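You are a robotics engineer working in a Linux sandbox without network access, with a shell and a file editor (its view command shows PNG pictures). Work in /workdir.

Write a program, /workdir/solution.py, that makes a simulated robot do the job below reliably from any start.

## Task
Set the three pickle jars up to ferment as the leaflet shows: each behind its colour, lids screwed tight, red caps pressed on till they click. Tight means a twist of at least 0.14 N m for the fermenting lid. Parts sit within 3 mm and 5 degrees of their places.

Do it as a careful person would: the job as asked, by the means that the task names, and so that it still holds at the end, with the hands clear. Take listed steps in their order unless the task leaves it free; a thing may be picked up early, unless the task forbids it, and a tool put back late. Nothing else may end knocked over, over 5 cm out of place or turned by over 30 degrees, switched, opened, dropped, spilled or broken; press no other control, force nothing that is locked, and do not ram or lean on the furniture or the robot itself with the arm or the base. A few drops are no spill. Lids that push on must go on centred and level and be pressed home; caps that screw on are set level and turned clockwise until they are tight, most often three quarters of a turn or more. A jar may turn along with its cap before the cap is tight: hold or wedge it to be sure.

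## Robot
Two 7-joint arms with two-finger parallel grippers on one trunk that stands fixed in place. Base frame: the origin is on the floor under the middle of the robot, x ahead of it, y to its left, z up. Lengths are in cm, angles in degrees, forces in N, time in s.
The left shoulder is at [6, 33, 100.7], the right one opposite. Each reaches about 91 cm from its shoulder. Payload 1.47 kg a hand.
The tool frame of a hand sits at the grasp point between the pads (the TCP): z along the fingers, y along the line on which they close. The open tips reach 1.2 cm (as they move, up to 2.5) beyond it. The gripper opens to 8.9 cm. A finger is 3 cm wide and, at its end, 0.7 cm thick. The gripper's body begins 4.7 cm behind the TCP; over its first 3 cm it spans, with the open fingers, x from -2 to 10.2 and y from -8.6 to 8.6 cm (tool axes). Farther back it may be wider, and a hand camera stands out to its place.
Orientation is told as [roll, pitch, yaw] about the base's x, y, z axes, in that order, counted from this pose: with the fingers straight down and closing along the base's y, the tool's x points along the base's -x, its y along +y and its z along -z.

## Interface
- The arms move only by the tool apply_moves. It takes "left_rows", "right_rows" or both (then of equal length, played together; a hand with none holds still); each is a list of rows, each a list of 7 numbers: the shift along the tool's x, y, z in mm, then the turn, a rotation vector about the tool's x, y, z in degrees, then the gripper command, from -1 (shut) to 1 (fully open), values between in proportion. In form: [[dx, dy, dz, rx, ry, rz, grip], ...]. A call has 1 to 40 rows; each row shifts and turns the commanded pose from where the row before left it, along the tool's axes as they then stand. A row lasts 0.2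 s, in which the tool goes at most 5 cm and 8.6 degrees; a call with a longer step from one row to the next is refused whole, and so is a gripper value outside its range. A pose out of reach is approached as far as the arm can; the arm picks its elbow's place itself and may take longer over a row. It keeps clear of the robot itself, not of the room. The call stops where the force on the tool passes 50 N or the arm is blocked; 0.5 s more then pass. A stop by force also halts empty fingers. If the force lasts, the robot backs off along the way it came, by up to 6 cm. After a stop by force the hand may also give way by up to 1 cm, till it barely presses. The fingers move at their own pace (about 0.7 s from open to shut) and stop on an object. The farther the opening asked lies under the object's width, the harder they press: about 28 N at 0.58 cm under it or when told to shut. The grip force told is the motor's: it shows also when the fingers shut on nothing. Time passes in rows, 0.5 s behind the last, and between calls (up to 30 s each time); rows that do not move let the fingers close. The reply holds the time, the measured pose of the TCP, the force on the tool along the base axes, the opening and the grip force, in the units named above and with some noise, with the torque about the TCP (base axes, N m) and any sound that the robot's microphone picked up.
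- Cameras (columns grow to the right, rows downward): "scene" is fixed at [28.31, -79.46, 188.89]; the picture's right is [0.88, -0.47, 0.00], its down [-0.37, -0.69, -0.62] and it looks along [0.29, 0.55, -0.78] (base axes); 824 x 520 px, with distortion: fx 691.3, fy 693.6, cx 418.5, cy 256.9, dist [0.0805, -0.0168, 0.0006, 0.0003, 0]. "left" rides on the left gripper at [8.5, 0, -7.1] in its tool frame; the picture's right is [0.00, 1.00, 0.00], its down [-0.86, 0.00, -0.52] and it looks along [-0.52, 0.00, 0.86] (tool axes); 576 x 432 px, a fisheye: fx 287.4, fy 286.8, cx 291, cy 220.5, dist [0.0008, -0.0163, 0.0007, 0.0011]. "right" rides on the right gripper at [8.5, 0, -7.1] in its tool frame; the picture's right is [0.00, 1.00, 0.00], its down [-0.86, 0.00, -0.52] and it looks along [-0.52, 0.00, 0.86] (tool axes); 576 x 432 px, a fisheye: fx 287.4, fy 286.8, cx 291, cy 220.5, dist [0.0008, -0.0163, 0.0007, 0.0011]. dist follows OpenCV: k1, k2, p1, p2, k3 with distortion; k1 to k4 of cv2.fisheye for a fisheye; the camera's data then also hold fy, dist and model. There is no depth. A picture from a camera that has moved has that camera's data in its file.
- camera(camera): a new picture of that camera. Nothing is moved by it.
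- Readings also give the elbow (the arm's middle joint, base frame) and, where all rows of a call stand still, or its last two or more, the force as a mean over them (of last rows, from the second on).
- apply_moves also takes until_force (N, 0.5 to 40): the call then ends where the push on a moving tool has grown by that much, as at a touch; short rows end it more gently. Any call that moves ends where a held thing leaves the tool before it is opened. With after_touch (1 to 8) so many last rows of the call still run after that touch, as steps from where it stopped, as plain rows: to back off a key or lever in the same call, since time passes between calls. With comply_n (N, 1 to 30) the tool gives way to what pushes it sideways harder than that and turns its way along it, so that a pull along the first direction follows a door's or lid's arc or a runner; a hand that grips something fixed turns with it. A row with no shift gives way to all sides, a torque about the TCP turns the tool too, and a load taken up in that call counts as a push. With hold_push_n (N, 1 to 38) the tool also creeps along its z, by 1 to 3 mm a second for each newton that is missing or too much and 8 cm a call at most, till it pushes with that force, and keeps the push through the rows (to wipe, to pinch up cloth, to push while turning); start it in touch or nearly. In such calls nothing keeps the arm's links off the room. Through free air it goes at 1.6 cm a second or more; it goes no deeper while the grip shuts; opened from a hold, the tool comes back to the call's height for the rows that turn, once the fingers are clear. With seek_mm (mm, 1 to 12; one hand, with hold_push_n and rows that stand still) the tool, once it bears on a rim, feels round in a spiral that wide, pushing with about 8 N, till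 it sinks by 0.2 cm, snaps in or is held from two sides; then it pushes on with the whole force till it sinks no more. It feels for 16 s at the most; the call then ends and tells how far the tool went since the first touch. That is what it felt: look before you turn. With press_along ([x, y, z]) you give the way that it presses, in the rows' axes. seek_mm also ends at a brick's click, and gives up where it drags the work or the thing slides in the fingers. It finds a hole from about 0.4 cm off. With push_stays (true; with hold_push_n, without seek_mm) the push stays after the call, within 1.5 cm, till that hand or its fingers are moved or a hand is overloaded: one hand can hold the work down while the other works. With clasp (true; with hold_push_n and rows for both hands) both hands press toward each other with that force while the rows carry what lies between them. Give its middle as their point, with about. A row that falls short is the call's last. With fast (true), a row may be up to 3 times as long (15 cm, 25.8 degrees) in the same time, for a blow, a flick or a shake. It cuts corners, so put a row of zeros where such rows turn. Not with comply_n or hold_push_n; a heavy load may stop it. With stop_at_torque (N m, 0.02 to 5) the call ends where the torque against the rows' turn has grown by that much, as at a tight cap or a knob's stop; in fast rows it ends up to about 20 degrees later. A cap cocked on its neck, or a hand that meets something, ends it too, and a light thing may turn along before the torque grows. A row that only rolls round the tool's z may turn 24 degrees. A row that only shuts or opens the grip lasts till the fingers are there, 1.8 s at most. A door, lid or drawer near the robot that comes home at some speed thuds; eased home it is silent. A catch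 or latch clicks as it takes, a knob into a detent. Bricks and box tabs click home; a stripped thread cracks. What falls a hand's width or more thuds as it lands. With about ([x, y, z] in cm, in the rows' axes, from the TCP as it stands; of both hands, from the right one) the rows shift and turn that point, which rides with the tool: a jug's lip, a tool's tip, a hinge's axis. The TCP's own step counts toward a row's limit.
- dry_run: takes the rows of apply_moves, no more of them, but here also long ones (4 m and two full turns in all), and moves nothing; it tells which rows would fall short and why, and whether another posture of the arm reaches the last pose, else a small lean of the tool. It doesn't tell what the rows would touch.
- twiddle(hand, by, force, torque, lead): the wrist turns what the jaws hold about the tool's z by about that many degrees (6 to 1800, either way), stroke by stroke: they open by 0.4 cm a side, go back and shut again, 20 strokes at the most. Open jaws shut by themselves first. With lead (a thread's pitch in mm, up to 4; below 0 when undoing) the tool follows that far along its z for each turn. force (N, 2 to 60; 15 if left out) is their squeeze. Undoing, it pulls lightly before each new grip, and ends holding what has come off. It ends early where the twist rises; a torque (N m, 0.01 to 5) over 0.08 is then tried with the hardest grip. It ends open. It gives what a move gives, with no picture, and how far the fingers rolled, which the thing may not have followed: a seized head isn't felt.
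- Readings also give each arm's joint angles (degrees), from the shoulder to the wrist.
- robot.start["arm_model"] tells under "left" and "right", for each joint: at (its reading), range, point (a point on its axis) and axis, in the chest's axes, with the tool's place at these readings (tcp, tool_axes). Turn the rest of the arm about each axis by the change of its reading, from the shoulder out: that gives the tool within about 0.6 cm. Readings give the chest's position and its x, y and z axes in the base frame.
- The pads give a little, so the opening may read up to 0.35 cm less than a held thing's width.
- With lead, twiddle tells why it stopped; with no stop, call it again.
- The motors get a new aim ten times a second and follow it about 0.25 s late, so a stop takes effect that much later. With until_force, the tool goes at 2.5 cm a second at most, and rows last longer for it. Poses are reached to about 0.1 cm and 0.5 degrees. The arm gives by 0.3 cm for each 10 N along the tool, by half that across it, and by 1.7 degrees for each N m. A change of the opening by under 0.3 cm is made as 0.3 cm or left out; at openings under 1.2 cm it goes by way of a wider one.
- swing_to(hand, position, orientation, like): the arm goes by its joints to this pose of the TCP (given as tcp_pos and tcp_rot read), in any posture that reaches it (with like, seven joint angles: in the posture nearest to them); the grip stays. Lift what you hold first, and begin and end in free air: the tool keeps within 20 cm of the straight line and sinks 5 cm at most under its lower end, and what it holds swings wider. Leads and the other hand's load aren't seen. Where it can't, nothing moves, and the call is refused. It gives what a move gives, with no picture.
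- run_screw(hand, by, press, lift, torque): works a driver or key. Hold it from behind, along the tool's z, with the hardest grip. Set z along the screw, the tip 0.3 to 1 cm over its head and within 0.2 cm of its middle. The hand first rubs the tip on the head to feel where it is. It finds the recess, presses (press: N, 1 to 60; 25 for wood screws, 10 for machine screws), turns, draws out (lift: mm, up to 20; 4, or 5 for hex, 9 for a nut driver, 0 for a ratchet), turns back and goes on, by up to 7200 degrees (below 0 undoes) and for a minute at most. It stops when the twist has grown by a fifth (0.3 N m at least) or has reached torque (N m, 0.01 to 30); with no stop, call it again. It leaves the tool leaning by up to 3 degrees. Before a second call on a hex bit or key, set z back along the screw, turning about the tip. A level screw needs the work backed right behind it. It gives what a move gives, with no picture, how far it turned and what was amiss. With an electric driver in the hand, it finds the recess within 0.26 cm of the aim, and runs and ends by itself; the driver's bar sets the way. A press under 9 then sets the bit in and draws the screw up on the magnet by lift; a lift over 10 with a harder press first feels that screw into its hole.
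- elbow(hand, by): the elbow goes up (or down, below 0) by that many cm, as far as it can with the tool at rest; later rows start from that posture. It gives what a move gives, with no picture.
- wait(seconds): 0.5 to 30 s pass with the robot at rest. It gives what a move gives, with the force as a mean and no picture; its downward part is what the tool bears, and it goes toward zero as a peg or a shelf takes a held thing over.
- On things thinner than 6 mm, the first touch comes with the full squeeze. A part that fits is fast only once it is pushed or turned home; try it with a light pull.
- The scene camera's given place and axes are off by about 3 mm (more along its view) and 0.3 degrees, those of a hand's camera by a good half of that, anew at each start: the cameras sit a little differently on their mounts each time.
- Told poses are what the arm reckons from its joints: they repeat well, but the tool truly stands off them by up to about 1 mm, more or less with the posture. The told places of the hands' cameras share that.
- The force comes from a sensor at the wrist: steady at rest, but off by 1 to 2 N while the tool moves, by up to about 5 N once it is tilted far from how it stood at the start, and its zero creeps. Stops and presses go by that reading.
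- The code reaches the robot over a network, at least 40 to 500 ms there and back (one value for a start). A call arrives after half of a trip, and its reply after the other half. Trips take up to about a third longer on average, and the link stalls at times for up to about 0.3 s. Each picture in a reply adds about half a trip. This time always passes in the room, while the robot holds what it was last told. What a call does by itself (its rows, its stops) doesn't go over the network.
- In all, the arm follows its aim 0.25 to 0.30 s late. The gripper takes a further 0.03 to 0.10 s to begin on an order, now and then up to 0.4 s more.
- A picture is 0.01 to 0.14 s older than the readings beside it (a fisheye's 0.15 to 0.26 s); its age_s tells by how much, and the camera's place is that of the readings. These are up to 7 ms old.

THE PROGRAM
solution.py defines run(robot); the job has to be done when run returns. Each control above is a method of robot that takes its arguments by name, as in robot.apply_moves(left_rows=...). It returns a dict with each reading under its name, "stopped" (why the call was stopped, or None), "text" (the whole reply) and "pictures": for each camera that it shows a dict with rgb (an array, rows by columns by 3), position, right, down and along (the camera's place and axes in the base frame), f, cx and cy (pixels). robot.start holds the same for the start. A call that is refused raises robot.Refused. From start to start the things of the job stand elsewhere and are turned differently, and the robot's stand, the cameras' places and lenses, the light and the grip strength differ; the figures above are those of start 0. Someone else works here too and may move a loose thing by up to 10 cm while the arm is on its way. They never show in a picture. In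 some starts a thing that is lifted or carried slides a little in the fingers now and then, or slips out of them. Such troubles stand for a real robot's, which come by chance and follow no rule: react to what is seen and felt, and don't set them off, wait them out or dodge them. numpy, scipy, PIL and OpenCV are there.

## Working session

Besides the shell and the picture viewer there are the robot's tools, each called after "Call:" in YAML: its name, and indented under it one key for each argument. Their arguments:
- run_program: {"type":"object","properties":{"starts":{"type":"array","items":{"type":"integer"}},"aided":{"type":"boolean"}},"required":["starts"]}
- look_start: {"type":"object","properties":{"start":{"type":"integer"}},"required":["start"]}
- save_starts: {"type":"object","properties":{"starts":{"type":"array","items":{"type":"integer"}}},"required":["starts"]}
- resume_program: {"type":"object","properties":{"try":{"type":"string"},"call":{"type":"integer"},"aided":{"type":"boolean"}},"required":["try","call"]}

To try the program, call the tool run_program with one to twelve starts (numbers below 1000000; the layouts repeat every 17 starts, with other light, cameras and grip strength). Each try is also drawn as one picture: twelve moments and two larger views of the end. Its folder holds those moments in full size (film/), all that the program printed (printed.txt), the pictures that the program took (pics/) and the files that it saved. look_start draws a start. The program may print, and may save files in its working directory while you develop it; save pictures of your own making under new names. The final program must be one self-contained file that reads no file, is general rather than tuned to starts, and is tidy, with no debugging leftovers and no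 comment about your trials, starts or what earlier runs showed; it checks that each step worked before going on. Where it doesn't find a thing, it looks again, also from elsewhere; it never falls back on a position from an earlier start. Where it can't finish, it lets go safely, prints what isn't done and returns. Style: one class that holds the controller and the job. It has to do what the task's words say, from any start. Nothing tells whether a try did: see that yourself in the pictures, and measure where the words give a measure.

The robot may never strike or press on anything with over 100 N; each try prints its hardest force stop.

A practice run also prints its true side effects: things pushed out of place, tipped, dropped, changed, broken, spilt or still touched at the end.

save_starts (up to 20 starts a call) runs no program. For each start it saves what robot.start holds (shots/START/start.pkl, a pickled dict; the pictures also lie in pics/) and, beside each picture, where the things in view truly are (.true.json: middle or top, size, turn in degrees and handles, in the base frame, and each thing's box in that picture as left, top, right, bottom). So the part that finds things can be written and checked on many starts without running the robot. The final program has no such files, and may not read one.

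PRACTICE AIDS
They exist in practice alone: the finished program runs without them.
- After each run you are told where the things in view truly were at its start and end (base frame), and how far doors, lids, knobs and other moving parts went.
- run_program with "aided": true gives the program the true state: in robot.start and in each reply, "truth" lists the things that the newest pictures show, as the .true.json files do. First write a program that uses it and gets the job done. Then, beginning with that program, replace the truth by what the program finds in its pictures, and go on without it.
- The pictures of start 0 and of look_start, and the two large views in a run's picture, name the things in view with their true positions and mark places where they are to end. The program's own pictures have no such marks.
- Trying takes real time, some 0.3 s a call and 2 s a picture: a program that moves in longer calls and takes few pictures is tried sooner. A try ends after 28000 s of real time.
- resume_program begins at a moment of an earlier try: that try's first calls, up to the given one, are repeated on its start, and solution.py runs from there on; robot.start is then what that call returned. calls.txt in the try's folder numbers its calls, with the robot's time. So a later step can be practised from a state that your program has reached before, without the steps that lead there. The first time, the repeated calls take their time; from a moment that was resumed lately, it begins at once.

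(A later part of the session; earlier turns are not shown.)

```bash
cd /workdir && cat dev/src/f_job.py
```

```text
# ---------------------------------------------------------------- the controller and the job

TABLE_HEIGHT = 74.0
SIDE = {"left": 1, "right": -1}
# Rows of places from which the cameras look at the table: x and the hand's tilt.
SURVEYS = (((82, 20), (58, 25)), ((90, 32), (68, 18), (50, 35)), ((76, 10), (62, 40)))
# Steps forward and aside at which a part is tried in its seat.
PECKS = ((0, 0), (0.25, 0), (-0.25, 0), (0, 0.22), (0, -0.22), (0.5, 0), (-0.5, 0))
SNUG, TIGHT = 0.14, 0.27
THREAD_PITCH = 0.4
TRIES = 10
EASY_POSTURE = [-22.0, 15.0, 0.0, 90.0, 0.0, 55.0, 0.0]
STILL = [0.0] * 6


class Fermenter:
    """Finds the parts with the hand cameras and stacks them on the stand, kind by kind."""

    def __init__(self, robot):
        self.robot, self.reply = robot, robot.start
        self.aims = {hand: self.pose(hand) for hand in SIDE}
        self.opening = dict.fromkeys(SIDE, OPEN)
        self.mount, self.gain = {}, {}
        self.parked = set()
        self.scene = None
        self.grip = None
        self.finished = set()
        self.turned = dict.fromkeys(COLOURS, 0.0)
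        self.heard = ""

    # ------------------------------------------------------------ readings and plain moves

    def pose(self, hand):
        R = Rotation.from_euler("xyz", self.reply[hand + "_tcp_rot"], degrees=True).as_matrix()
        return np.array(self.reply[hand + "_tcp_pos"]), R @ TOOL_DOWN

    def force(self, hand):
        return np.array(self.reply[hand + "_contact_force"])

    def rows_through(self, hand, poses, speed, spin):
        (p, R), rows = self.aims[hand], []
        for next_p, next_R in poses:
            turning = turn_vector(R.T @ next_R)
            count = int(max(np.linalg.norm(next_p - p) / speed, np.linalg.norm(turning) / spin)) + 1
            for _ in range(count):
                rows.append([*(10 * (next_p - p) @ R / count), *(turning / count)])
                R = R @ turn(turning / count)
            p = next_p
        return rows

    def play(self, hand, rows, **options):
        """Sends rows to one arm and tells why they were cut short, if they were."""
        grip = float(np.clip(2 * self.opening[hand] / OPEN - 1, -1, 1))
        rows = [[float(value) for value in row] + [grip] for row in rows]
        for first in range(0, len(rows), 40):
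            self.reply = self.robot.apply_moves(**{hand + "_rows": rows[first:first + 40]}, **options)
            self.heard += str(self.reply.get("heard", ""))
            if self.reply["stopped"]:
                break
        return self.reply["stopped"]

    def move(self, hand, poses, speed=2.5, spin=8.0, settle=0, **options):
        """Moves through poses, at most so many cm and degrees in a row."""
        self.parked.discard(hand)
        stopped = self.play(hand, self.rows_through(hand, poses, speed, spin) + [STILL] * settle, **options)
        self.aims[hand] = self.pose(hand) if stopped or self.fell_short() else poses[-1]
        return stopped

    def fell_short(self):
        return any("out of reach" in key for key in self.reply)

    def shift(self, hand, by, **options):
        p, R = self.aims[hand]
        return self.move(hand, [(p + by, R)], **options)

    def jaws(self, hand, opening):
        self.opening[hand] = min(opening, OPEN)
        self.play(hand, [STILL])
        return self.reply[hand + "_width"]

    def travel(self, hand, p, R):
        """Goes to a pose in free air, keeping the hand and its load over everything on the way."""
        for other in set(SIDE) - {hand} - self.parked:
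            self.park(other)
        self.fly(hand, p, R)

    def is_loaded(self, hand):
        return self.grip is not None and self.grip.hand == hand

    def hand_cloud(self, hand):
        """Points on the hand and its load, in the tool frame."""
        load = solids(self.grip.held) if self.is_loaded(hand) else []
        return np.vstack([hand_points(round(self.reply[hand + "_width"], 1)), *load])

    def fly(self, hand, p, R, within=0.5):
        maps = obstacles(self.scene) if self.scene else np.full((*GRID, len(MARGINS)), TABLE_HEIGHT + 15)
        margin = (2, 0.9) if self.is_loaded(hand) else (3, 1.4)
        poses = route(hand, self.aims[hand], (p, R), self.hand_cloud(hand), maps, *margin)
        stopped = self.move(hand, poses[:1] + poses[::2] + poses[-2:], settle=1)
        if stopped:
            raise RuntimeError(f"the {hand} hand was stopped on its way: {stopped}")
        if np.linalg.norm(self.force(hand)) > 10:
            self.shift(hand, 3 * Z)
            raise RuntimeError(f"the {hand} hand touched something on its way")
        if self.is_off(hand, p, R, 0.4 * within):
            self.aims[hand] = self.pose(hand)
            if self.move(hand, [(p, R)], speed=1.0, settle=1) or self.is_off(hand, p, R, within):
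                raise RuntimeError(f"the {hand} hand fell short of its goal")

    def is_off(self, hand, p, R, within):
        now_p, now_R = self.pose(hand)
        return np.linalg.norm(now_p - p) > within or np.linalg.norm(turn_vector(now_R.T @ R)) > 4 * within

    def trim(self, hand, point, goal, within=0.04):
        """Nudges the hand sideways till a point of the tool frame is plumb over a goal."""
        for _ in range(4):
            p, R = self.pose(hand)
            miss = (goal - p - R @ point) * [1, 1, 0]
            if np.linalg.norm(miss) < within:
                break
            self.play(hand, [[*(7 * miss @ R), 0, 0, 0], STILL])

    def swing(self, hand, p, R):
        """Takes an arm by its joints to a pose, in an easy posture; tells whether there was a way."""
        angles = Rotation.from_matrix(R @ TOOL_DOWN).as_euler("xyz", degrees=True).tolist()
        try:
            self.reply = self.robot.swing_to(hand=hand, position=p.tolist(), orientation=angles, like=EASY_POSTURE)
        except self.robot.Refused:
            return False
        self.aims[hand] = self.pose(hand)
        return True

    def park(self, hand, high_up=False):
        """Brings an arm to its resting place, and there into an easy posture; a load keeps its tilt."""
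        p, R = np.array([61.0, 56.0 * SIDE[hand], 104.0]), aim(22 * SIDE[hand], 10)
        if self.is_loaded(hand):
            now = self.aims[hand][1]
            R = turn((heading(R[:, 1]) - heading(now[:, 1])) * Z) @ now
        if not (high_up and self.swing(hand, p, R)):
            self.fly(hand, p, R, within=6.0)
            self.swing(hand, p, R)
        self.parked.add(hand)

    def unwind(self):
        """Parks an arm whose shoulder or forearm has wound itself up."""
        for hand in set(SIDE) - self.parked:
            joints = np.abs(self.reply[hand + "_joint angles"])
            if joints[2] > 40 or joints[4] > 90:
                self.park(hand)

    # ------------------------------------------------------------ looking

    def snapshot(self, hand):
        picture = self.robot.camera(camera=hand)["pictures"][hand]
        return picture, *self.pose(hand), self.reply[hand + "_width"]

    def look(self, hand):
        return make_view(*self.snapshot(hand), self.mount[hand], self.gain[hand])

    def sweep(self, rows):
        """Pictures of the whole table; the first sweep also calibrates the cameras."""
        views = []
        height = 110.0 if self.scene and max(self.scene.built.values()) > 2 else 106.0
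        for hand, columns in (("right", [-40, -22, -4]), ("left", [50, 32, 14])):
            shots = []
            for x, tilt in rows:
                for y in columns:
                    p, R = np.array([x, y, height]) - aim(0, tilt) @ CAMERA, aim(0, tilt)
                    while posture(hand, p, R)[0] > LONGEST_STRETCH - 1:
                        p -= X
                    self.travel(hand, p, R)
                    if self.opening[hand] < OPEN:
                        self.jaws(hand, OPEN)
                    shots.append(self.snapshot(hand))
                columns.reverse()
            if hand not in self.mount:
                raw = [make_view(*shot, np.zeros(6), 1.0) for shot in shots]
                self.mount[hand], self.gain[hand] = mount_error(raw), white_balance(raw)
            views += [make_view(*shot, self.mount[hand], self.gain[hand]) for shot in shots]
        return views

    def look_at_stand(self, before, over):
        """A view of the stand from a place so far before it and over it."""
        stand = self.scene.stand
        hand = min(SIDE, key=lambda hand: hand in self.parked)
        R = aim(heading(stand.p - SHOULDER[hand]), 25 + np.degrees(np.arctan2(before, over)))
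        self.travel(hand, stand.p + stand.R @ [0, -before, over] - R @ CAMERA, R)
        self.jaws(hand, OPEN)
        return self.look(hand)

    def survey(self, least):
        """Finds everything anew, by at least so many sweeps and by more while something is missing."""
        built = self.scene.built if self.scene else dict.fromkeys(COLOURS, 0)
        views = [self.look_at_stand(0, 40)] if self.scene else []
        for count, rows in enumerate(SURVEYS, 1):
            views += self.sweep(rows)
            scene = read_scene(views, built) if count >= least else None
            if scene:
                self.scene = scene
                found = len(scene.loose) + sum(scene.built.values())
                doubts = count == 1 and not all(getattr(part, "sure", True) for part in scene.loose)
                if found == len(ORDER) * len(COLOURS) and not doubts:
                    break
        if not scene:
            raise RuntimeError("the stand is not to be seen")

    def confirm(self, part, views, least):
        """Measures a loose part where it was last seen; the newest view has to show it."""
        seen = fit_resting(part, views, rise=0.06)
        if agreement(seen, views[-1:]) < least or not right_colour(seen, views):
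            raise RuntimeError(f"the {part.kind} is not where it was")
        part.p, part.R = seen.p, seen.R

    def look_with_load(self, views, lead=0.1):
        """Adds a view to some others, and measures in them how the held part sits in the fingers."""
        hand, held = self.grip.hand, self.grip.as_taken
        if self.reply[hand + "_width"] < 2 * RADIUS[held.kind] - 0.55:
            raise RuntimeError(f"the {held.kind} has left the fingers")
        views.append(self.look(hand))
        self.grip.held = fit_held(held, views, lead)

    def past_load(self, view):
        held = self.grip.held
        return without(view, [moved(held, view.p + view.R @ held.p, view.R @ held.R)])

    def held_foot(self):
        p, R = self.pose(self.grip.hand)
        return p + R @ self.grip.held.p

    # ------------------------------------------------------------ taking and setting down

    def pick(self, grasp):
        hand, part, width = grasp.hand, grasp.part, 2 * RADIUS[grasp.part.kind]
        p, R = grasp_pose(grasp)
        rise = min(np.vstack(solids(part))[:, 2].max() + 1.5 - (p + hand_points(width) @ R.T)[:, 2].min(), 7.0)
        self.travel(hand, p + rise * Z, R)
        self.jaws(hand, width + grasp.room)
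        views = [self.look(hand)]
        self.confirm(part, views, 0.8 * LEAST_SCORE)
        p, R = grasp_pose(grasp)
        if self.move(hand, [(p + (rise - 1) * Z, R), (p, R)], speed=0.5, settle=1, until_force=6):
            raise RuntimeError(f"something is in the way of the fingers at the {part.kind}")
        views.append(self.look(hand))
        self.confirm(part, views, 0.45 * LEAST_SCORE)
        self.trim(hand, 0 * Z, grasp_pose(grasp)[0], within=0.1)
        if abs(self.jaws(hand, width - 0.9) - width + 0.1) > 0.4:
            self.jaws(hand, width + grasp.room)
            raise RuntimeError(f"the fingers did not close on the {part.kind}")
        p, R = self.pose(hand)
        held = moved(part, turn(grasp.skew * Z) @ (part.p - p) @ R * [1, 0, 1], grasp.held.R)
        self.grip = Record(hand=hand, part=part, held=held, as_taken=held, cost=0.0, view=views[-1])
        self.scene.loose = others(self.scene, part)

    def carry(self, p, R):
        self.travel(self.grip.hand, *tool_pose(self.grip.held, p, R))

    def lower(self, z, force):
        """Lowers the held part to a height or till it bears; tells how far over that height it is."""
        speed = 0.06 if self.grip.held.kind == "cap" else 0.2
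        self.shift(self.grip.hand, (z - self.held_foot()[2]) * Z, speed=speed, until_force=force)
        return self.held_foot()[2] - z

    def let_go(self):
        """Opens the fingers and lifts them off the part."""
        hand, held = self.grip.hand, self.grip.held
        p, R = self.pose(hand)
        part = moved(held, p + R @ held.p, R @ held.R)
        self.grip = None
        width = self.jaws(hand, 2 * RADIUS[part.kind] + JAW_ROOM)
        tips = p + np.vstack(finger_pieces(width)) @ R.T
        self.shift(hand, (np.vstack(solids(part))[:, 2].max() + 1.5 - tips[:, 2].min()) * Z, speed=1.0, settle=1)
        return part

    def set_down(self, move):
        """Puts the held part on a free place."""
        self.carry(move.p + 4 * Z, move.R)
        self.look_with_load([], lead=0.15)
        self.carry(move.p + 3.5 * Z, move.R)
        if all(self.lower(move.p[2] - 0.4, force) > 1.2 for force in (2.0, 3.5)):
            self.shift(self.grip.hand, 2 * Z)
            self.scene.fixed.append(moved(self.grip.part, move.p, move.R))
            raise RuntimeError("something is in the way at the free place")
        part = self.let_go()
        self.scene.loose.append(changed(part, p=np.r_[part.p[:2], move.p[2]], R=move.R, settled=True))

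    # ------------------------------------------------------------ seating the parts

    def measure_top(self, colour, views):
        """The part that bears the next one at a colour, or the empty pocket, as the views show it."""
        count, top = self.scene.built[colour], bearer(self.scene, colour)
        jars = [seat(self.scene, other, "jar") for other in COLOURS if other != colour and self.scene.built[other]]
        seen = fit_widely(top, [without(self.past_load(view), jars if count < 2 else []) for view in views])
        if seen.score < 0.6 * LEAST_SCORE:
            raise RuntimeError(f"the {top.kind} is not where it was")
        if count:
            return seen
        self.scene.stand = seen
        return seat(self.scene, colour, "jar")

    def vantage(self, p, R, target):
        """A small, free step from a pose of the tool after which the camera sees a target past the load."""
        hand, view, maps = self.grip.hand, self.past_load(self.grip.view), obstacles(self.scene)
        forward, steps = unit(np.cross(Z, R[:, 1])), []
        asides = -3.5 * forward, -3.5 * self.scene.stand.R[:, 1], 0 * Z, 2.5 * forward, 3 * R[:, 1], -3 * R[:, 1]
        for aside, up in product(asides, (1.5, 4.0)):
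            step = aside + max(depths(maps, p + aside + self.hand_cloud(hand) @ R.T)[0] + 0.7, up) * Z
            edges = np.vstack(list(outline(target, (p + step + R @ CAMERA - target.p) @ target.R).values()))
            local = (target.p + edges[:, 0] @ target.R.T - p - step) @ R
            excess = max(posture(hand, p + step, R)[0] - LONGEST_STRETCH, 0)
            steps.append((0.02 * step[2] + 0.005 * len(steps) + excess
                          - visible(view, view.p + local @ view.R.T).mean(), step))
        return min(steps, key=lambda pair: pair[0])[1]

    def line_up(self, move, lead):
        """The place just over its seat for the held part, going by what the hand's camera shows of both."""
        kind, views = self.grip.held.kind, []
        over = seat(self.scene, move.colour, kind, TOUCH).p + Z
        for offset in (self.vantage(*tool_pose(self.grip.held, over, move.R), bearer(self.scene, move.colour)), 0 * Z):
            self.carry(over + offset, move.R)
            self.look_with_load(views, lead)
            below = self.measure_top(move.colour, views)
            over[:2] = below.p[:2]
            if kind == "jar":
                move.R = below.R
        return over - 0.3 * Z

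    def insert(self, move):
        """Lowers the held part into its seat, trying a little to each side if it bears on a rim."""
        hand, kind = self.grip.hand, self.grip.held.kind
        beyond = 0.0 if kind == "float" else 0.4
        for lead, pecks in ((0.1, PECKS[:1]), (0.04, PECKS), (0.04, PECKS)):
            over = self.line_up(move, lead)
            goal, sideways = seat(self.scene, move.colour, kind, RELEASE).p[2], self.aims[hand][1][:, 1]
            for forward, aside in pecks:
                spot = over + forward * np.cross(Z, sideways) + aside * sideways
                self.move(hand, [tool_pose(self.grip.held, spot, move.R)], speed=0.3, settle=1)
                self.trim(hand, self.grip.held.p, spot)
                if any(self.lower(goal - beyond, force) < beyond + 0.6 for force in (3.0, 5.0)):
                    return
                self.shift(hand, (over[2] - self.held_foot()[2]) * Z, speed=0.5)
        raise RuntimeError(f"the {kind} does not go into its seat")

    def press(self, hand, most, click=False):
        """Pushes straight down, by steps, up to a force or a click, and then eases off."""
        self.play(hand, [STILL] * 2)
        (start, R), rest, self.heard = self.pose(hand), self.force(hand), ""
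        for _ in range(16):
            push, p = self.force(hand) - rest, self.pose(hand)[0]
            if push[2] > most - 1 or (click and self.clicked()) or p[2] < start[2] - 1.0:
                break
            aside = (0.5 * (start - p) + 0.04 * push) * [1, 1, 0]
            if self.shift(hand, aside - min(0.4, (most - push[2]) / 12) * Z, speed=0.2, settle=2):
                break
        self.move(hand, [(np.r_[start[:2], self.pose(hand)[0][2]], R)], speed=0.3, settle=1)
        return self.clicked()

    def clicked(self):
        return "snap" in self.heard or "click" in self.heard

    def seat_part(self, move):
        hand, kind = self.grip.hand, self.grip.held.kind
        self.insert(move)
        self.finished.discard((move.colour, kind))
        if kind == "lid":
            self.turned[move.colour] = 0.0
        if kind == "airlock":
            self.press(hand, 8)
        if kind == "cap" and self.press(hand, 26, click=True):
            self.finished.add((move.colour, "cap"))
        self.heard = ""
        self.let_go()
        self.scene.built[move.colour] += 1
        seen = fit_widely(seat(self.scene, move.colour, kind, RELEASE if kind == "lid" else SEAT), [self.look(hand)])
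        if seen.score < 0.6 * LEAST_SCORE or "thud" in self.heard:
            raise RuntimeError(f"the {kind} does not show in its seat")
        if kind == "jar" and label_contrast(seen, [self.look_at_stand(14, 26)], []) < LABEL_CONTRAST:
            raise RuntimeError("the jar's label does not show in front")

    def twist(self, hand, axis):
        """The torque on the resting hand about the upright line through a point."""
        lever = (self.pose(hand)[0] - axis) / 100
        return self.reply[hand + "_ft_torque"][2] + np.cross(lever, self.force(hand))[2]

    def turn_tight(self, hand, axis, rest, room):
        """Turns the gripped lid on by small steps; tells whether it came to bear the tight twist."""
        (p, R), angle = self.aims[hand], 0.0
        while angle < room:
            angle += np.clip(25 * (TIGHT - self.twist(hand, axis) + rest) - 2, 1.0, 3.0)
            self.move(hand, [(axis + turn(-angle * Z) @ (p - axis), turn(-angle * Z) @ R)], settle=5)
            if self.twist(hand, axis) - rest > TIGHT:
                return True
        return False

    def tighten(self, colour):
        """Screws a lid down in strokes till the twist shows that it is tight."""
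        lid = seat(self.scene, colour, "lid", RELEASE)
        stroke = best_stroke(self.scene, colour, set(SIDE) - self.parked)
        hand, width, first = stroke.hand, 2 * RADIUS["lid"], stroke.spins[0]

        def at(spin, rise=0.0):
            sunk = THREAD_PITCH * min(self.turned[colour] + first - spin, 360) / 360
            return tool_pose(stroke.held, lid.p + (rise - sunk) * Z, turn(spin * Z))

        self.travel(hand, *at(first, 4.0))
        self.jaws(hand, width + JAW_ROOM)
        views = []
        for rise in (3.0, 0.0):
            views.append(self.look(hand))
            seen = fit_resting(lid, views, rise=0.3)
            if agreement(seen, views[-1:]) < LEAST_SCORE:
                raise RuntimeError("the lid is not on its jar")
            lid.p[:2] = seen.p[:2]
            if self.move(hand, [at(first, rise), at(first)], speed=0.5, settle=1, until_force=6):
                raise RuntimeError("something is in the way of the fingers at the lid")
        for _ in range(int(1000 / (first - stroke.spins[-1]))):
            self.move(hand, [at(first)], settle=6)
            rest, before = self.twist(hand, lid.p), self.pose(hand)[1]
            if abs(self.jaws(hand, width - 0.9) - width + 0.1) > 0.4:
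                raise RuntimeError("the fingers did not close on the lid")
            snug = self.move(hand, [at(spin, -0.1) for spin in stroke.spins[:-1]], spin=5.1, stop_at_torque=SNUG)
            angle = (30 - turn_vector(self.pose(hand)[1] @ before.T)[2]) % 360 - 30
            tight = snug and self.turn_tight(hand, lid.p, rest, min(first - stroke.spins[-1] - angle, 30))
            self.jaws(hand, width + JAW_ROOM)
            if tight:
                self.finished.add((colour, "lid"))
                self.shift(hand, 4 * Z)
                return
            self.move(hand, [at(spin) for spin in stroke.spins[::-1] if first - spin < angle + 5])
            self.turned[colour] += angle
        raise RuntimeError("the lid does not get tight")

    def press_cap(self, colour):
        """Presses a cap home with the tips of the shut fingers."""
        cap = seat(self.scene, colour, "cap")
        hand, tip, R = best_press(self.scene, colour)
        self.travel(hand, cap.p + (HEIGHT["cap"] + 3) * Z - tip, R)
        self.jaws(hand, OPEN)
        cap = fit_widely(cap, [self.look(hand)])
        if cap.score < LEAST_SCORE:
            raise RuntimeError("the cap is not on its airlock")
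        self.jaws(hand, 0.0)
        top = cap.p + HEIGHT["cap"] * Z - tip
        self.move(hand, [(top + Z, R), (top - 0.5 * Z, R)], speed=0.3, until_force=3)
        clicked = self.press(hand, 40, click=True)
        self.shift(hand, 3 * Z)
        if not clicked:
            raise RuntimeError("the cap did not click")
        self.finished.add((colour, "cap"))

    # ------------------------------------------------------------ the job

    def undone(self):
        """What is left to do, in the leaflet's order: a colour, a kind and whether it is in place."""
        return [(colour, kind, self.scene.built[colour] > rank) for rank, kind in enumerate(ORDER)
                for colour in COLOURS if self.scene.built[colour] <= rank
                or (kind in ("lid", "cap") and (colour, kind) not in self.finished)]

    def step(self):
        self.unwind()
        tasks = self.undone()
        kind = tasks[0][1]
        for colour, other, in_place in tasks:
            if other == kind and in_place:
                return self.tighten(colour) if kind == "lid" else self.press_cap(colour)
        move = next_move(self.scene, kind)
        if not move:
            raise RuntimeError(f"there is no way to bring the next {kind} to its seat")
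        self.pick(move.grasp)
        return self.seat_part(move) if move.colour else self.set_down(move)

    def free_hands(self):
        """Sets down what is still held and takes the hands away, high over whatever may have moved."""
        if self.grip:
            hand, held = self.grip.hand, self.grip.held
            if self.jaws(hand, self.opening[hand]) > 2 * RADIUS[held.kind] - 0.55:
                self.unwind()
                move = move_aside(self.scene, self.grip.part, self.grip)
                self.set_down(move or self.grip.part)
            self.grip = None
        if self.scene:
            self.scene.floor = np.maximum(self.scene.floor, np.float32(self.scene.table + 11))
        for hand in set(SIDE) - self.parked:
            self.park(hand)

    def inspect(self):
        """Checks from above that all the caps are in their places."""
        view = self.look_at_stand(0, 40)
        if any(fit_widely(seat(self.scene, colour, "cap"), [view]).score < LEAST_SCORE for colour in COLOURS):
            raise RuntimeError("a cap is not in its place")

    def run(self):
        for hand in SIDE:
            self.park(hand, high_up=True)
        for attempt in range(TRIES + 1):
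            try:
                self.free_hands()
                if attempt < TRIES:
                    self.survey(1 if attempt < 2 else 2)
                    while self.undone():
                        self.step()
                    self.inspect()
                    self.free_hands()
                    return print("All three jars are set up.")
            except (RuntimeError, self.robot.Refused) as trouble:
                print("Trouble:", trouble)
        left = self.undone() if self.scene else [(colour, "jar", False) for colour in COLOURS]
        print("Not done:", ", ".join(f"{kind} at {colour} not {'fast' if there else 'in place'}"
                                     for colour, kind, there in left))


def run(robot):
    Fermenter(robot).run()
```

```bash
cd /workdir && cat dev/src/b_vis.py dev/src/z_debug.py
```

```text
# ---------------------------------------------------------------- pictures

# Each filter is a mix of R, G and B that is bright on one kind of surface and dark on the table.
FILTERS = {"green": (-0.5, 1.0, -0.6), "purple": (0.5, -1.0, 0.6), "orange": (0.6, -0.75, -0.1),
           "red": (0.6, -0.7, -0.3), "light": (0.2, 0.2, 0.0), "warm": (0.4, 0.0, -0.4)}
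# Filters for colourless things mix a pixel's least and greatest channel with a level.
GREYNESS = {"pale": (0.6, -0.25, 0.0), "glassy": (0.9, -0.56, 120.0)}
WOOD = np.array([1.25, 1.0, 0.62])
# Pixels by which the bright side of an edge spreads.
BLOOM = 0.4


def project(view, points):
    q = (points - view.pos) @ view.axes.T
    r = np.hypot(q[..., 0], q[..., 1]) + 1e-9
    t = np.arctan2(r, q[..., 2])
    scale = t * np.polyval([*view.dist[::-1], 1.0], t * t) / r
    return q[..., :2] * scale[..., None] * view.focal + view.centre


def sample(image, pixels):
    grid = pixels.astype(np.float32)
    if grid.ndim == 2:
        return sample(image, grid[None])[0]
    return cv2.remap(image, grid, None, cv2.INTER_LINEAR, borderMode=cv2.BORDER_CONSTANT)


def make_view(picture, p, R, width, mount, gain):
    """A hand camera's picture with its corrected place and with masks of what the hand hides."""
    axes = np.array([picture[name] for name in ("right", "down", "along")], float)
    view = Record(rgb=picture["rgb"].astype(np.float32) * np.float32(gain), filtered={},
                  pos=picture["position"] + mount[:3] @ axes, axes=turn(mount[3:]).T @ axes,
                  focal=np.array([picture["f"], picture["fy"]]), dist=np.array(picture["dist"]),
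                  centre=np.array([picture["cx"], picture["cy"]]), p=p, R=R, width=width)
    rows, columns = np.indices(view.rgb.shape[:2])
    body = project(view, p + R @ [3.1, 0.0, -4.6])[1] - 12
    view.open = np.float32((np.hypot(columns - view.centre[0], rows - view.centre[1]) < 1.03 * view.focal[0])
                           & (rows > 2) & (rows < body) & (columns > 2) & (columns < columns.max() - 2))
    view.clear = view.open * gaps(view, [p + piece @ R.T for piece in finger_pieces(width)])
    return view


def gaps(view, pieces):
    """A mask of the pixels that some convex pieces leave free."""
    mask = np.ones_like(view.open)
    for points in pieces:
        hull = cv2.convexHull(np.round(project(view, points)).astype(np.int32))
        cv2.polylines(cv2.fillConvexPoly(mask, hull, 0), [hull], True, 0, 7)
    return mask


def without(view, parts):
    """A view in which some parts are masked out."""
    mask = gaps(view, [piece for part in parts for piece in solids(part)])
    return changed(view, open=view.open * mask, clear=view.clear * mask)


def visible(view, points):
    """Which points are in the picture and not hidden; the fingers hide nothing that is between them."""
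    pixels, between = project(view, points), np.abs((points - view.p) @ view.R[:, 1]) < view.width / 2 - 0.1
    return np.where(between, sample(view.open, pixels), sample(view.clear, pixels)) > 0.99


def filtered(view, name):
    if name not in view.filtered:
        if name in GREYNESS:
            channels, (least, most, level) = cv2.split(view.rgb), GREYNESS[name]
            image = least * np.min(channels, 0) + most * np.max(channels, 0) + level
        elif name == "dark line":
            grey = cv2.GaussianBlur(view.rgb.mean(2), (0, 0), 0.5) + 20
            image = 200 * (0.96 - grey / cv2.morphologyEx(grey, cv2.MORPH_CLOSE, np.ones((5, 5))))
        else:
            image = view.rgb @ np.float32(FILTERS[name])
        view.filtered[name] = np.maximum(cv2.GaussianBlur(image, (0, 0), 0.8), 0)
    return view.filtered[name]


def white_balance(views):
    """Gains that give the table's wood, the commonest warm bright colour, its usual hue."""
    pixels = np.vstack([view.rgb[::4, ::4][view.clear[::4, ::4] > 0] for view in views]) + 1
    warmth = (pixels[:, 0] - pixels[:, 2]) * (pixels.max(1) < 250)
    pixels = pixels[warmth > np.percentile(warmth, 60)]
    return WOOD / np.median(pixels / pixels[:, 1:2], axis=0)


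def edge_normals(view, points, along, outward):
    pixels = project(view, points)
    normals = unit((project(view, points + 0.02 * along) - pixels)[:, ::-1] * [1, -1])
    side = np.sum((project(view, points + 0.02 * outward) - pixels) * normals, 1)
    return pixels, normals * np.where(side < 0, -1, 1)[:, None]


def find_edges(image, pixels, normals, reach):
    """Along each normal, the offset at which the image falls off, and how clean that edge is (0 to 1)."""
    offsets = np.arange(-reach - 1.5, reach + 1.6, 0.5)
    line = pixels[:, None] + normals[:, None] * offsets[:, None]
    aside = normals[:, None, ::-1] * [1, -1]
    left, right = sample(image, line - aside), sample(image, line + aside)
    profile = (left + right + sample(image, line)) / 3
    fall, cross = (profile[:, :-4] - profile[:, 4:]) / 2, (left - right)[:, 2:-2] / 2
    offsets = offsets[2:-2]
    peak = (fall[:, 1:-1] >= fall[:, :-2]) & (fall[:, 1:-1] > fall[:, 2:])
    merit = np.sqrt(np.maximum(fall - np.abs(cross), 0)) * np.exp(-0.5 * (offsets / reach) ** 2)
    rows, best = np.arange(len(pixels)), 1 + np.argmax(merit[:, 1:-1] * peak, 1)
    a, b, c = (fall[rows, best + i] for i in (-1, 0, 1))
    quality = np.clip((b - 0.3) / (np.hypot(b, 2 * cross[rows, best]) + 1.0), 0, 1) * peak[rows, best - 1]
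    return offsets[best] + np.clip(0.25 * (c - a) / (2 * b - a - c + 1e-6), -0.5, 0.5), quality


def pixel_gradient(view, points, normals):
    """How many pixels along its normal each point moves for a cm along each base axis."""
    steps = project(view, points[:, None] + 0.01 * np.eye(3)) - project(view, points)[:, None]
    return np.einsum("nij,nj->ni", steps, normals) / 0.01


def line_edge(a, b, outward, count):
    a, b = np.asarray(a, float), np.asarray(b, float)
    share = (np.arange(count)[:, None] + 0.5) / count
    return np.stack(np.broadcast_arrays(a + share * (b - a), unit(b - a), np.asarray(outward, float)), 1)


def mount_error(views):
    """Shift and turn of a hand camera off its told place, from the outline of the open fingers."""
    view, h = views[0], OPEN / 2 + 0.04
    image = -cv2.GaussianBlur(np.mean([v.rgb.mean(2) for v in views], 0), (0, 0), 0.7)
    edges = np.vstack([line_edge((1.0, h, 1.12), (-1.0, h, 1.12), -Y, 14),
                       line_edge((-1.46, h, 0.6), (-1.46, h, -2.0), -Y, 18),
                       line_edge((1.5, h + 0.72, 0.7), (1.5, h + 0.72, -0.5), Y, 14),
                       line_edge((1.45, h + 0.3, 1.12), (1.45, h + 0.6, 1.12), X + Z, 8)])
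    edges = np.vstack([edges, edges * [1, -1, 1]]) @ view.R.T
    points, error = view.p + edges[:, 0], np.zeros(7)
    prior = np.diag(np.array([0.2, 0.2, 0.3, 0.1, 0.1, 0.15, 1.0]) ** -2.0)
    for reach in (12, 8, 4, 3, 2, 2):
        trial = changed(view, pos=view.pos + error[:3] @ view.axes, axes=turn(error[3:6]).T @ view.axes)
        pixels, normals = edge_normals(trial, points, edges[:, 1], edges[:, 2])
        offset, quality = find_edges(image, pixels, normals, reach)
        slope = -pixel_gradient(trial, points, normals)
        J = np.c_[slope @ view.axes.T, np.radians(np.cross(points - trial.pos, slope)) @ view.axes.T,
                  np.ones(len(points))]
        offset -= error[6]
        weighted = J.T * quality / (1 + (3 * offset / reach) ** 2)
        error += np.linalg.solve(weighted @ J + prior, weighted @ offset - prior @ error)
    return error[:6]



# ================================================================ development logging
import pickle, builtins, traceback, time as _time
np.set_printoptions(precision=2, suppress=True, linewidth=200)
_S = Record(truth=[], n=0, looks=[], calls=0, quiet=0, k=0, all={}, first=1)
def _log(*a):
    with open("log.txt", "a") as f: builtins.print(*a, file=f)
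def print(*a):
    _log("PRINT", *a); builtins.print(str(" ".join(map(str, a)))[-110:])
_NAME = {'cap':'dust cap','float':'airlock float','lid':'fermenting lid','airlock':'airlock','stand':'jar stand','purple':'red cabbage jar','orange':'carrot jar','green':'gherkin jar'}
def _err(part):
    C = [t for t in _S.truth if t['name'] == _NAME.get(part.colour or part.kind)]
    s = f"{part.colour or ''}{part.kind} {middle(part)} sc {getattr(part,'score',0):.2f} tilt {angle_between(part.R[:,2],Z):.1f}"
    if not C: return s
    t = min(C, key=lambda t: np.linalg.norm(t['centre'] - middle(part)))
    return s + f" ERR {middle(part) - t['centre']} ttilt {t['tilt']}" + (f" dyaw {wrap(heading(part.R[:,0]) - t['yaw']):.1f}" if part.kind in ('jar', 'stand') else f" tyaw {t['yaw']}")
class _Robot:
    def __init__(s, r): s.r = r; s.start = r.start; s.Refused = r.Refused
    def __getattr__(s, name):
        def call(**kw):
            _S.calls += 1
            try: L = getattr(s.r, name)(**kw)
            except s.Refused as e: _log("  REFUSED", name, e); raise
            if name == 'camera':
                _S.truth = L.get('truth') or []; _S.n = _S.calls; _S.k += 1
                for t in _S.truth: _S.all[t['name'], round(t['centre'][0]), round(t['centre'][1])] = t
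                return L
            h = kw.get('hand') or ('left' if 'left_rows' in kw else 'right')
            extra = {k[:50]: str(v)[:70] for k, v in L.items() if not k.startswith(('left_', 'right_', 'chest')) and k not in ('text', 'truth', 'pictures', 'time', 'stopped') and 'joints allow' not in k and 'stopped' not in k}
            _log(f"  .{_S.calls} t{L['time']:.0f} {name[:2]} {h[0]}{len(kw.get(h+'_rows',[]))}", *[f"{k[:5]}={v}" for k, v in kw.items() if np.isscalar(v) and k != 'hand'], np.array(L[h+'_tcp_pos']), L[h+'_tcp_rot'], 'F', L[h+'_contact_force'], 'T', L[h+'_ft_torque'], 'w', L[h+'_width'], 'q', [round(q) for q in L[h+'_joint angles']], (L['stopped'] or '')[8:100], extra or '')
            if WATCH and L[h+'_tcp_pos'][2] > 90:
                T = s.r.camera(camera=h).get('truth'); _S.calls += 1; _S.k += 1
                near = [t for t in T if np.linalg.norm(np.subtract(t['centre'], L[h+'_tcp_pos'])[:2]) < 3 and t['centre'][2] > 78]
                _log('    WATCH', *[f"{t['name'][-5:]} {t['centre']} t{t['tilt']} y{t['yaw']:.0f}" for t in near])
            return L
        return call
def _wrap_method(name, before=None, after=None):
    f = getattr(Fermenter, name)
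    def g(self, *a, **k):
        if before: _log(name.upper(), before(self, *a, **k))
        r = f(self, *a, **k)
        if after:
            t = after(self, r, *a, **k)
            if t: _log(' ' + name, t)
        return r
    setattr(Fermenter, name, g)
def _wrap_function(name, after):
    f = globals()[name]
    def g(*a, **k):
        r = f(*a, **k); t = after(r, *a, **k)
        if t: _log(' ' + name, f'#{_S.n}', t)
        return r
    globals()[name] = g
def _keep(tag, part, views, start=None):
    _S.looks.append((tag, part, [v.n for v in views], start, _S.truth))
def _fit_resting(r, part, views, rise=0.5):
    if not _S.quiet:
        _keep('rest', r, views, part); return _err(r) + f" moved {r.p - part.p}"
_fit_widely = fit_widely
def fit_widely(part, views, *a, **k):
    _S.quiet += 1; r = _fit_widely(part, views, *a, **k); _S.quiet -= 1
    if not _S.quiet: _log(' fw', f'#{_S.n}', _fit_resting(r, part, views))
    return r
def _fit_held(r, held, views, *a):
    view = views[-1]
    w = moved(r, view.p + view.R @ r.p, view.R @ r.R); _keep('held', w, [view], held)
    return _err(w) + f" slid {r.p - held.p} {turn_vector(r.R @ held.R.T)[1]:.1f}"
_shots = {}
def _make_view(r, picture, p, R, width, mount, gain):
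    r.n = picture['n']; _shots[r.n] = ({k: v for k, v in picture.items() if k != 'rgb'}, p, R, width, mount, gain)
_wrap_function('fit_resting', _fit_resting); _wrap_function('fit_held', _fit_held); _wrap_function('make_view', _make_view)
_read_scene = read_scene
def read_scene(views, *a):
    _S.quiet = 1; sc = _read_scene(views, *a); _S.quiet = 0
    if sc:
        _log('SCENE', [v.n for v in views], sc.built, *[f"\n    {p.colour or ''}{p.kind} {middle(p)} {p.score:.2f} {'L' * int(is_lying(p))} {getattr(p, 'sure', '')}" for p in [sc.stand] + sc.fixed + sc.loose])
        pickle.dump(sc, open(f'scene{"" if _S.first else _S.calls}.pkl', 'wb'))
        if _S.first and _S.all: pickle.dump(list(_S.all.values()), open('truth0.pkl', 'wb'))
        _S.first = 0
    return sc
def _snap(self, r, hand): r[0]['n'] = _S.n; r[0]['k'] = _S.k; r[0]['hand'] = hand
_wrap_method('snapshot', after=_snap)
_wrap_method('pick', lambda s, g: f"{g.part.colour or ''}{g.part.kind} {middle(g.part)} {g.hand} lean {g.lean} {g.skew or ''} cost {g.cost:.1f}")
_wrap_method('set_down', lambda s, m: f"{m.p}")
_wrap_method('line_up', lambda s, m, *a: m.colour)
_wrap_method('tighten', lambda s, c: c); _wrap_method('press_cap', lambda s, c: c); _wrap_method('press', lambda s, *a, **k: a)
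_wrap_method('turn_tight', after=lambda s, r, h, axis, rest, room: f"{r} {s.twist(h, axis) - rest:.2f} turned {[round(v) for v in s.turned.values()]} room {room:.0f}")
_wrap_method('lower', after=lambda s, r, *a, **k: f"{r:.2f} foot {s.held_foot()}")
def _step(s):
    pickle.dump({k: v for k, v in vars(s).items() if k not in ('robot', 'reply')}, open(f'state{_S.calls}.pkl', 'wb')) if STATES else 0
    return f'after call {_S.calls}'
_wrap_method('step', _step)
STATES = 0; RESUME = None; WATCH = 0
def run(robot):
    try:
        f = Fermenter(_Robot(robot))
        if RESUME:
            import zlib, base64
            vars(f).update(pickle.loads(zlib.decompress(base64.b64decode(RESUME))))
            try:
                while f.undone(): f.step()
            except RuntimeError as e: print('FAILED', e)
        else: f.run()
    except Exception: print("CRASH", traceback.format_exc())
    _shots[-1] = ({'k': _S.k},)
    pickle.dump((_shots, _S.looks), open('looks.pkl', 'wb')); _log('END cpu', _time.process_time())
```

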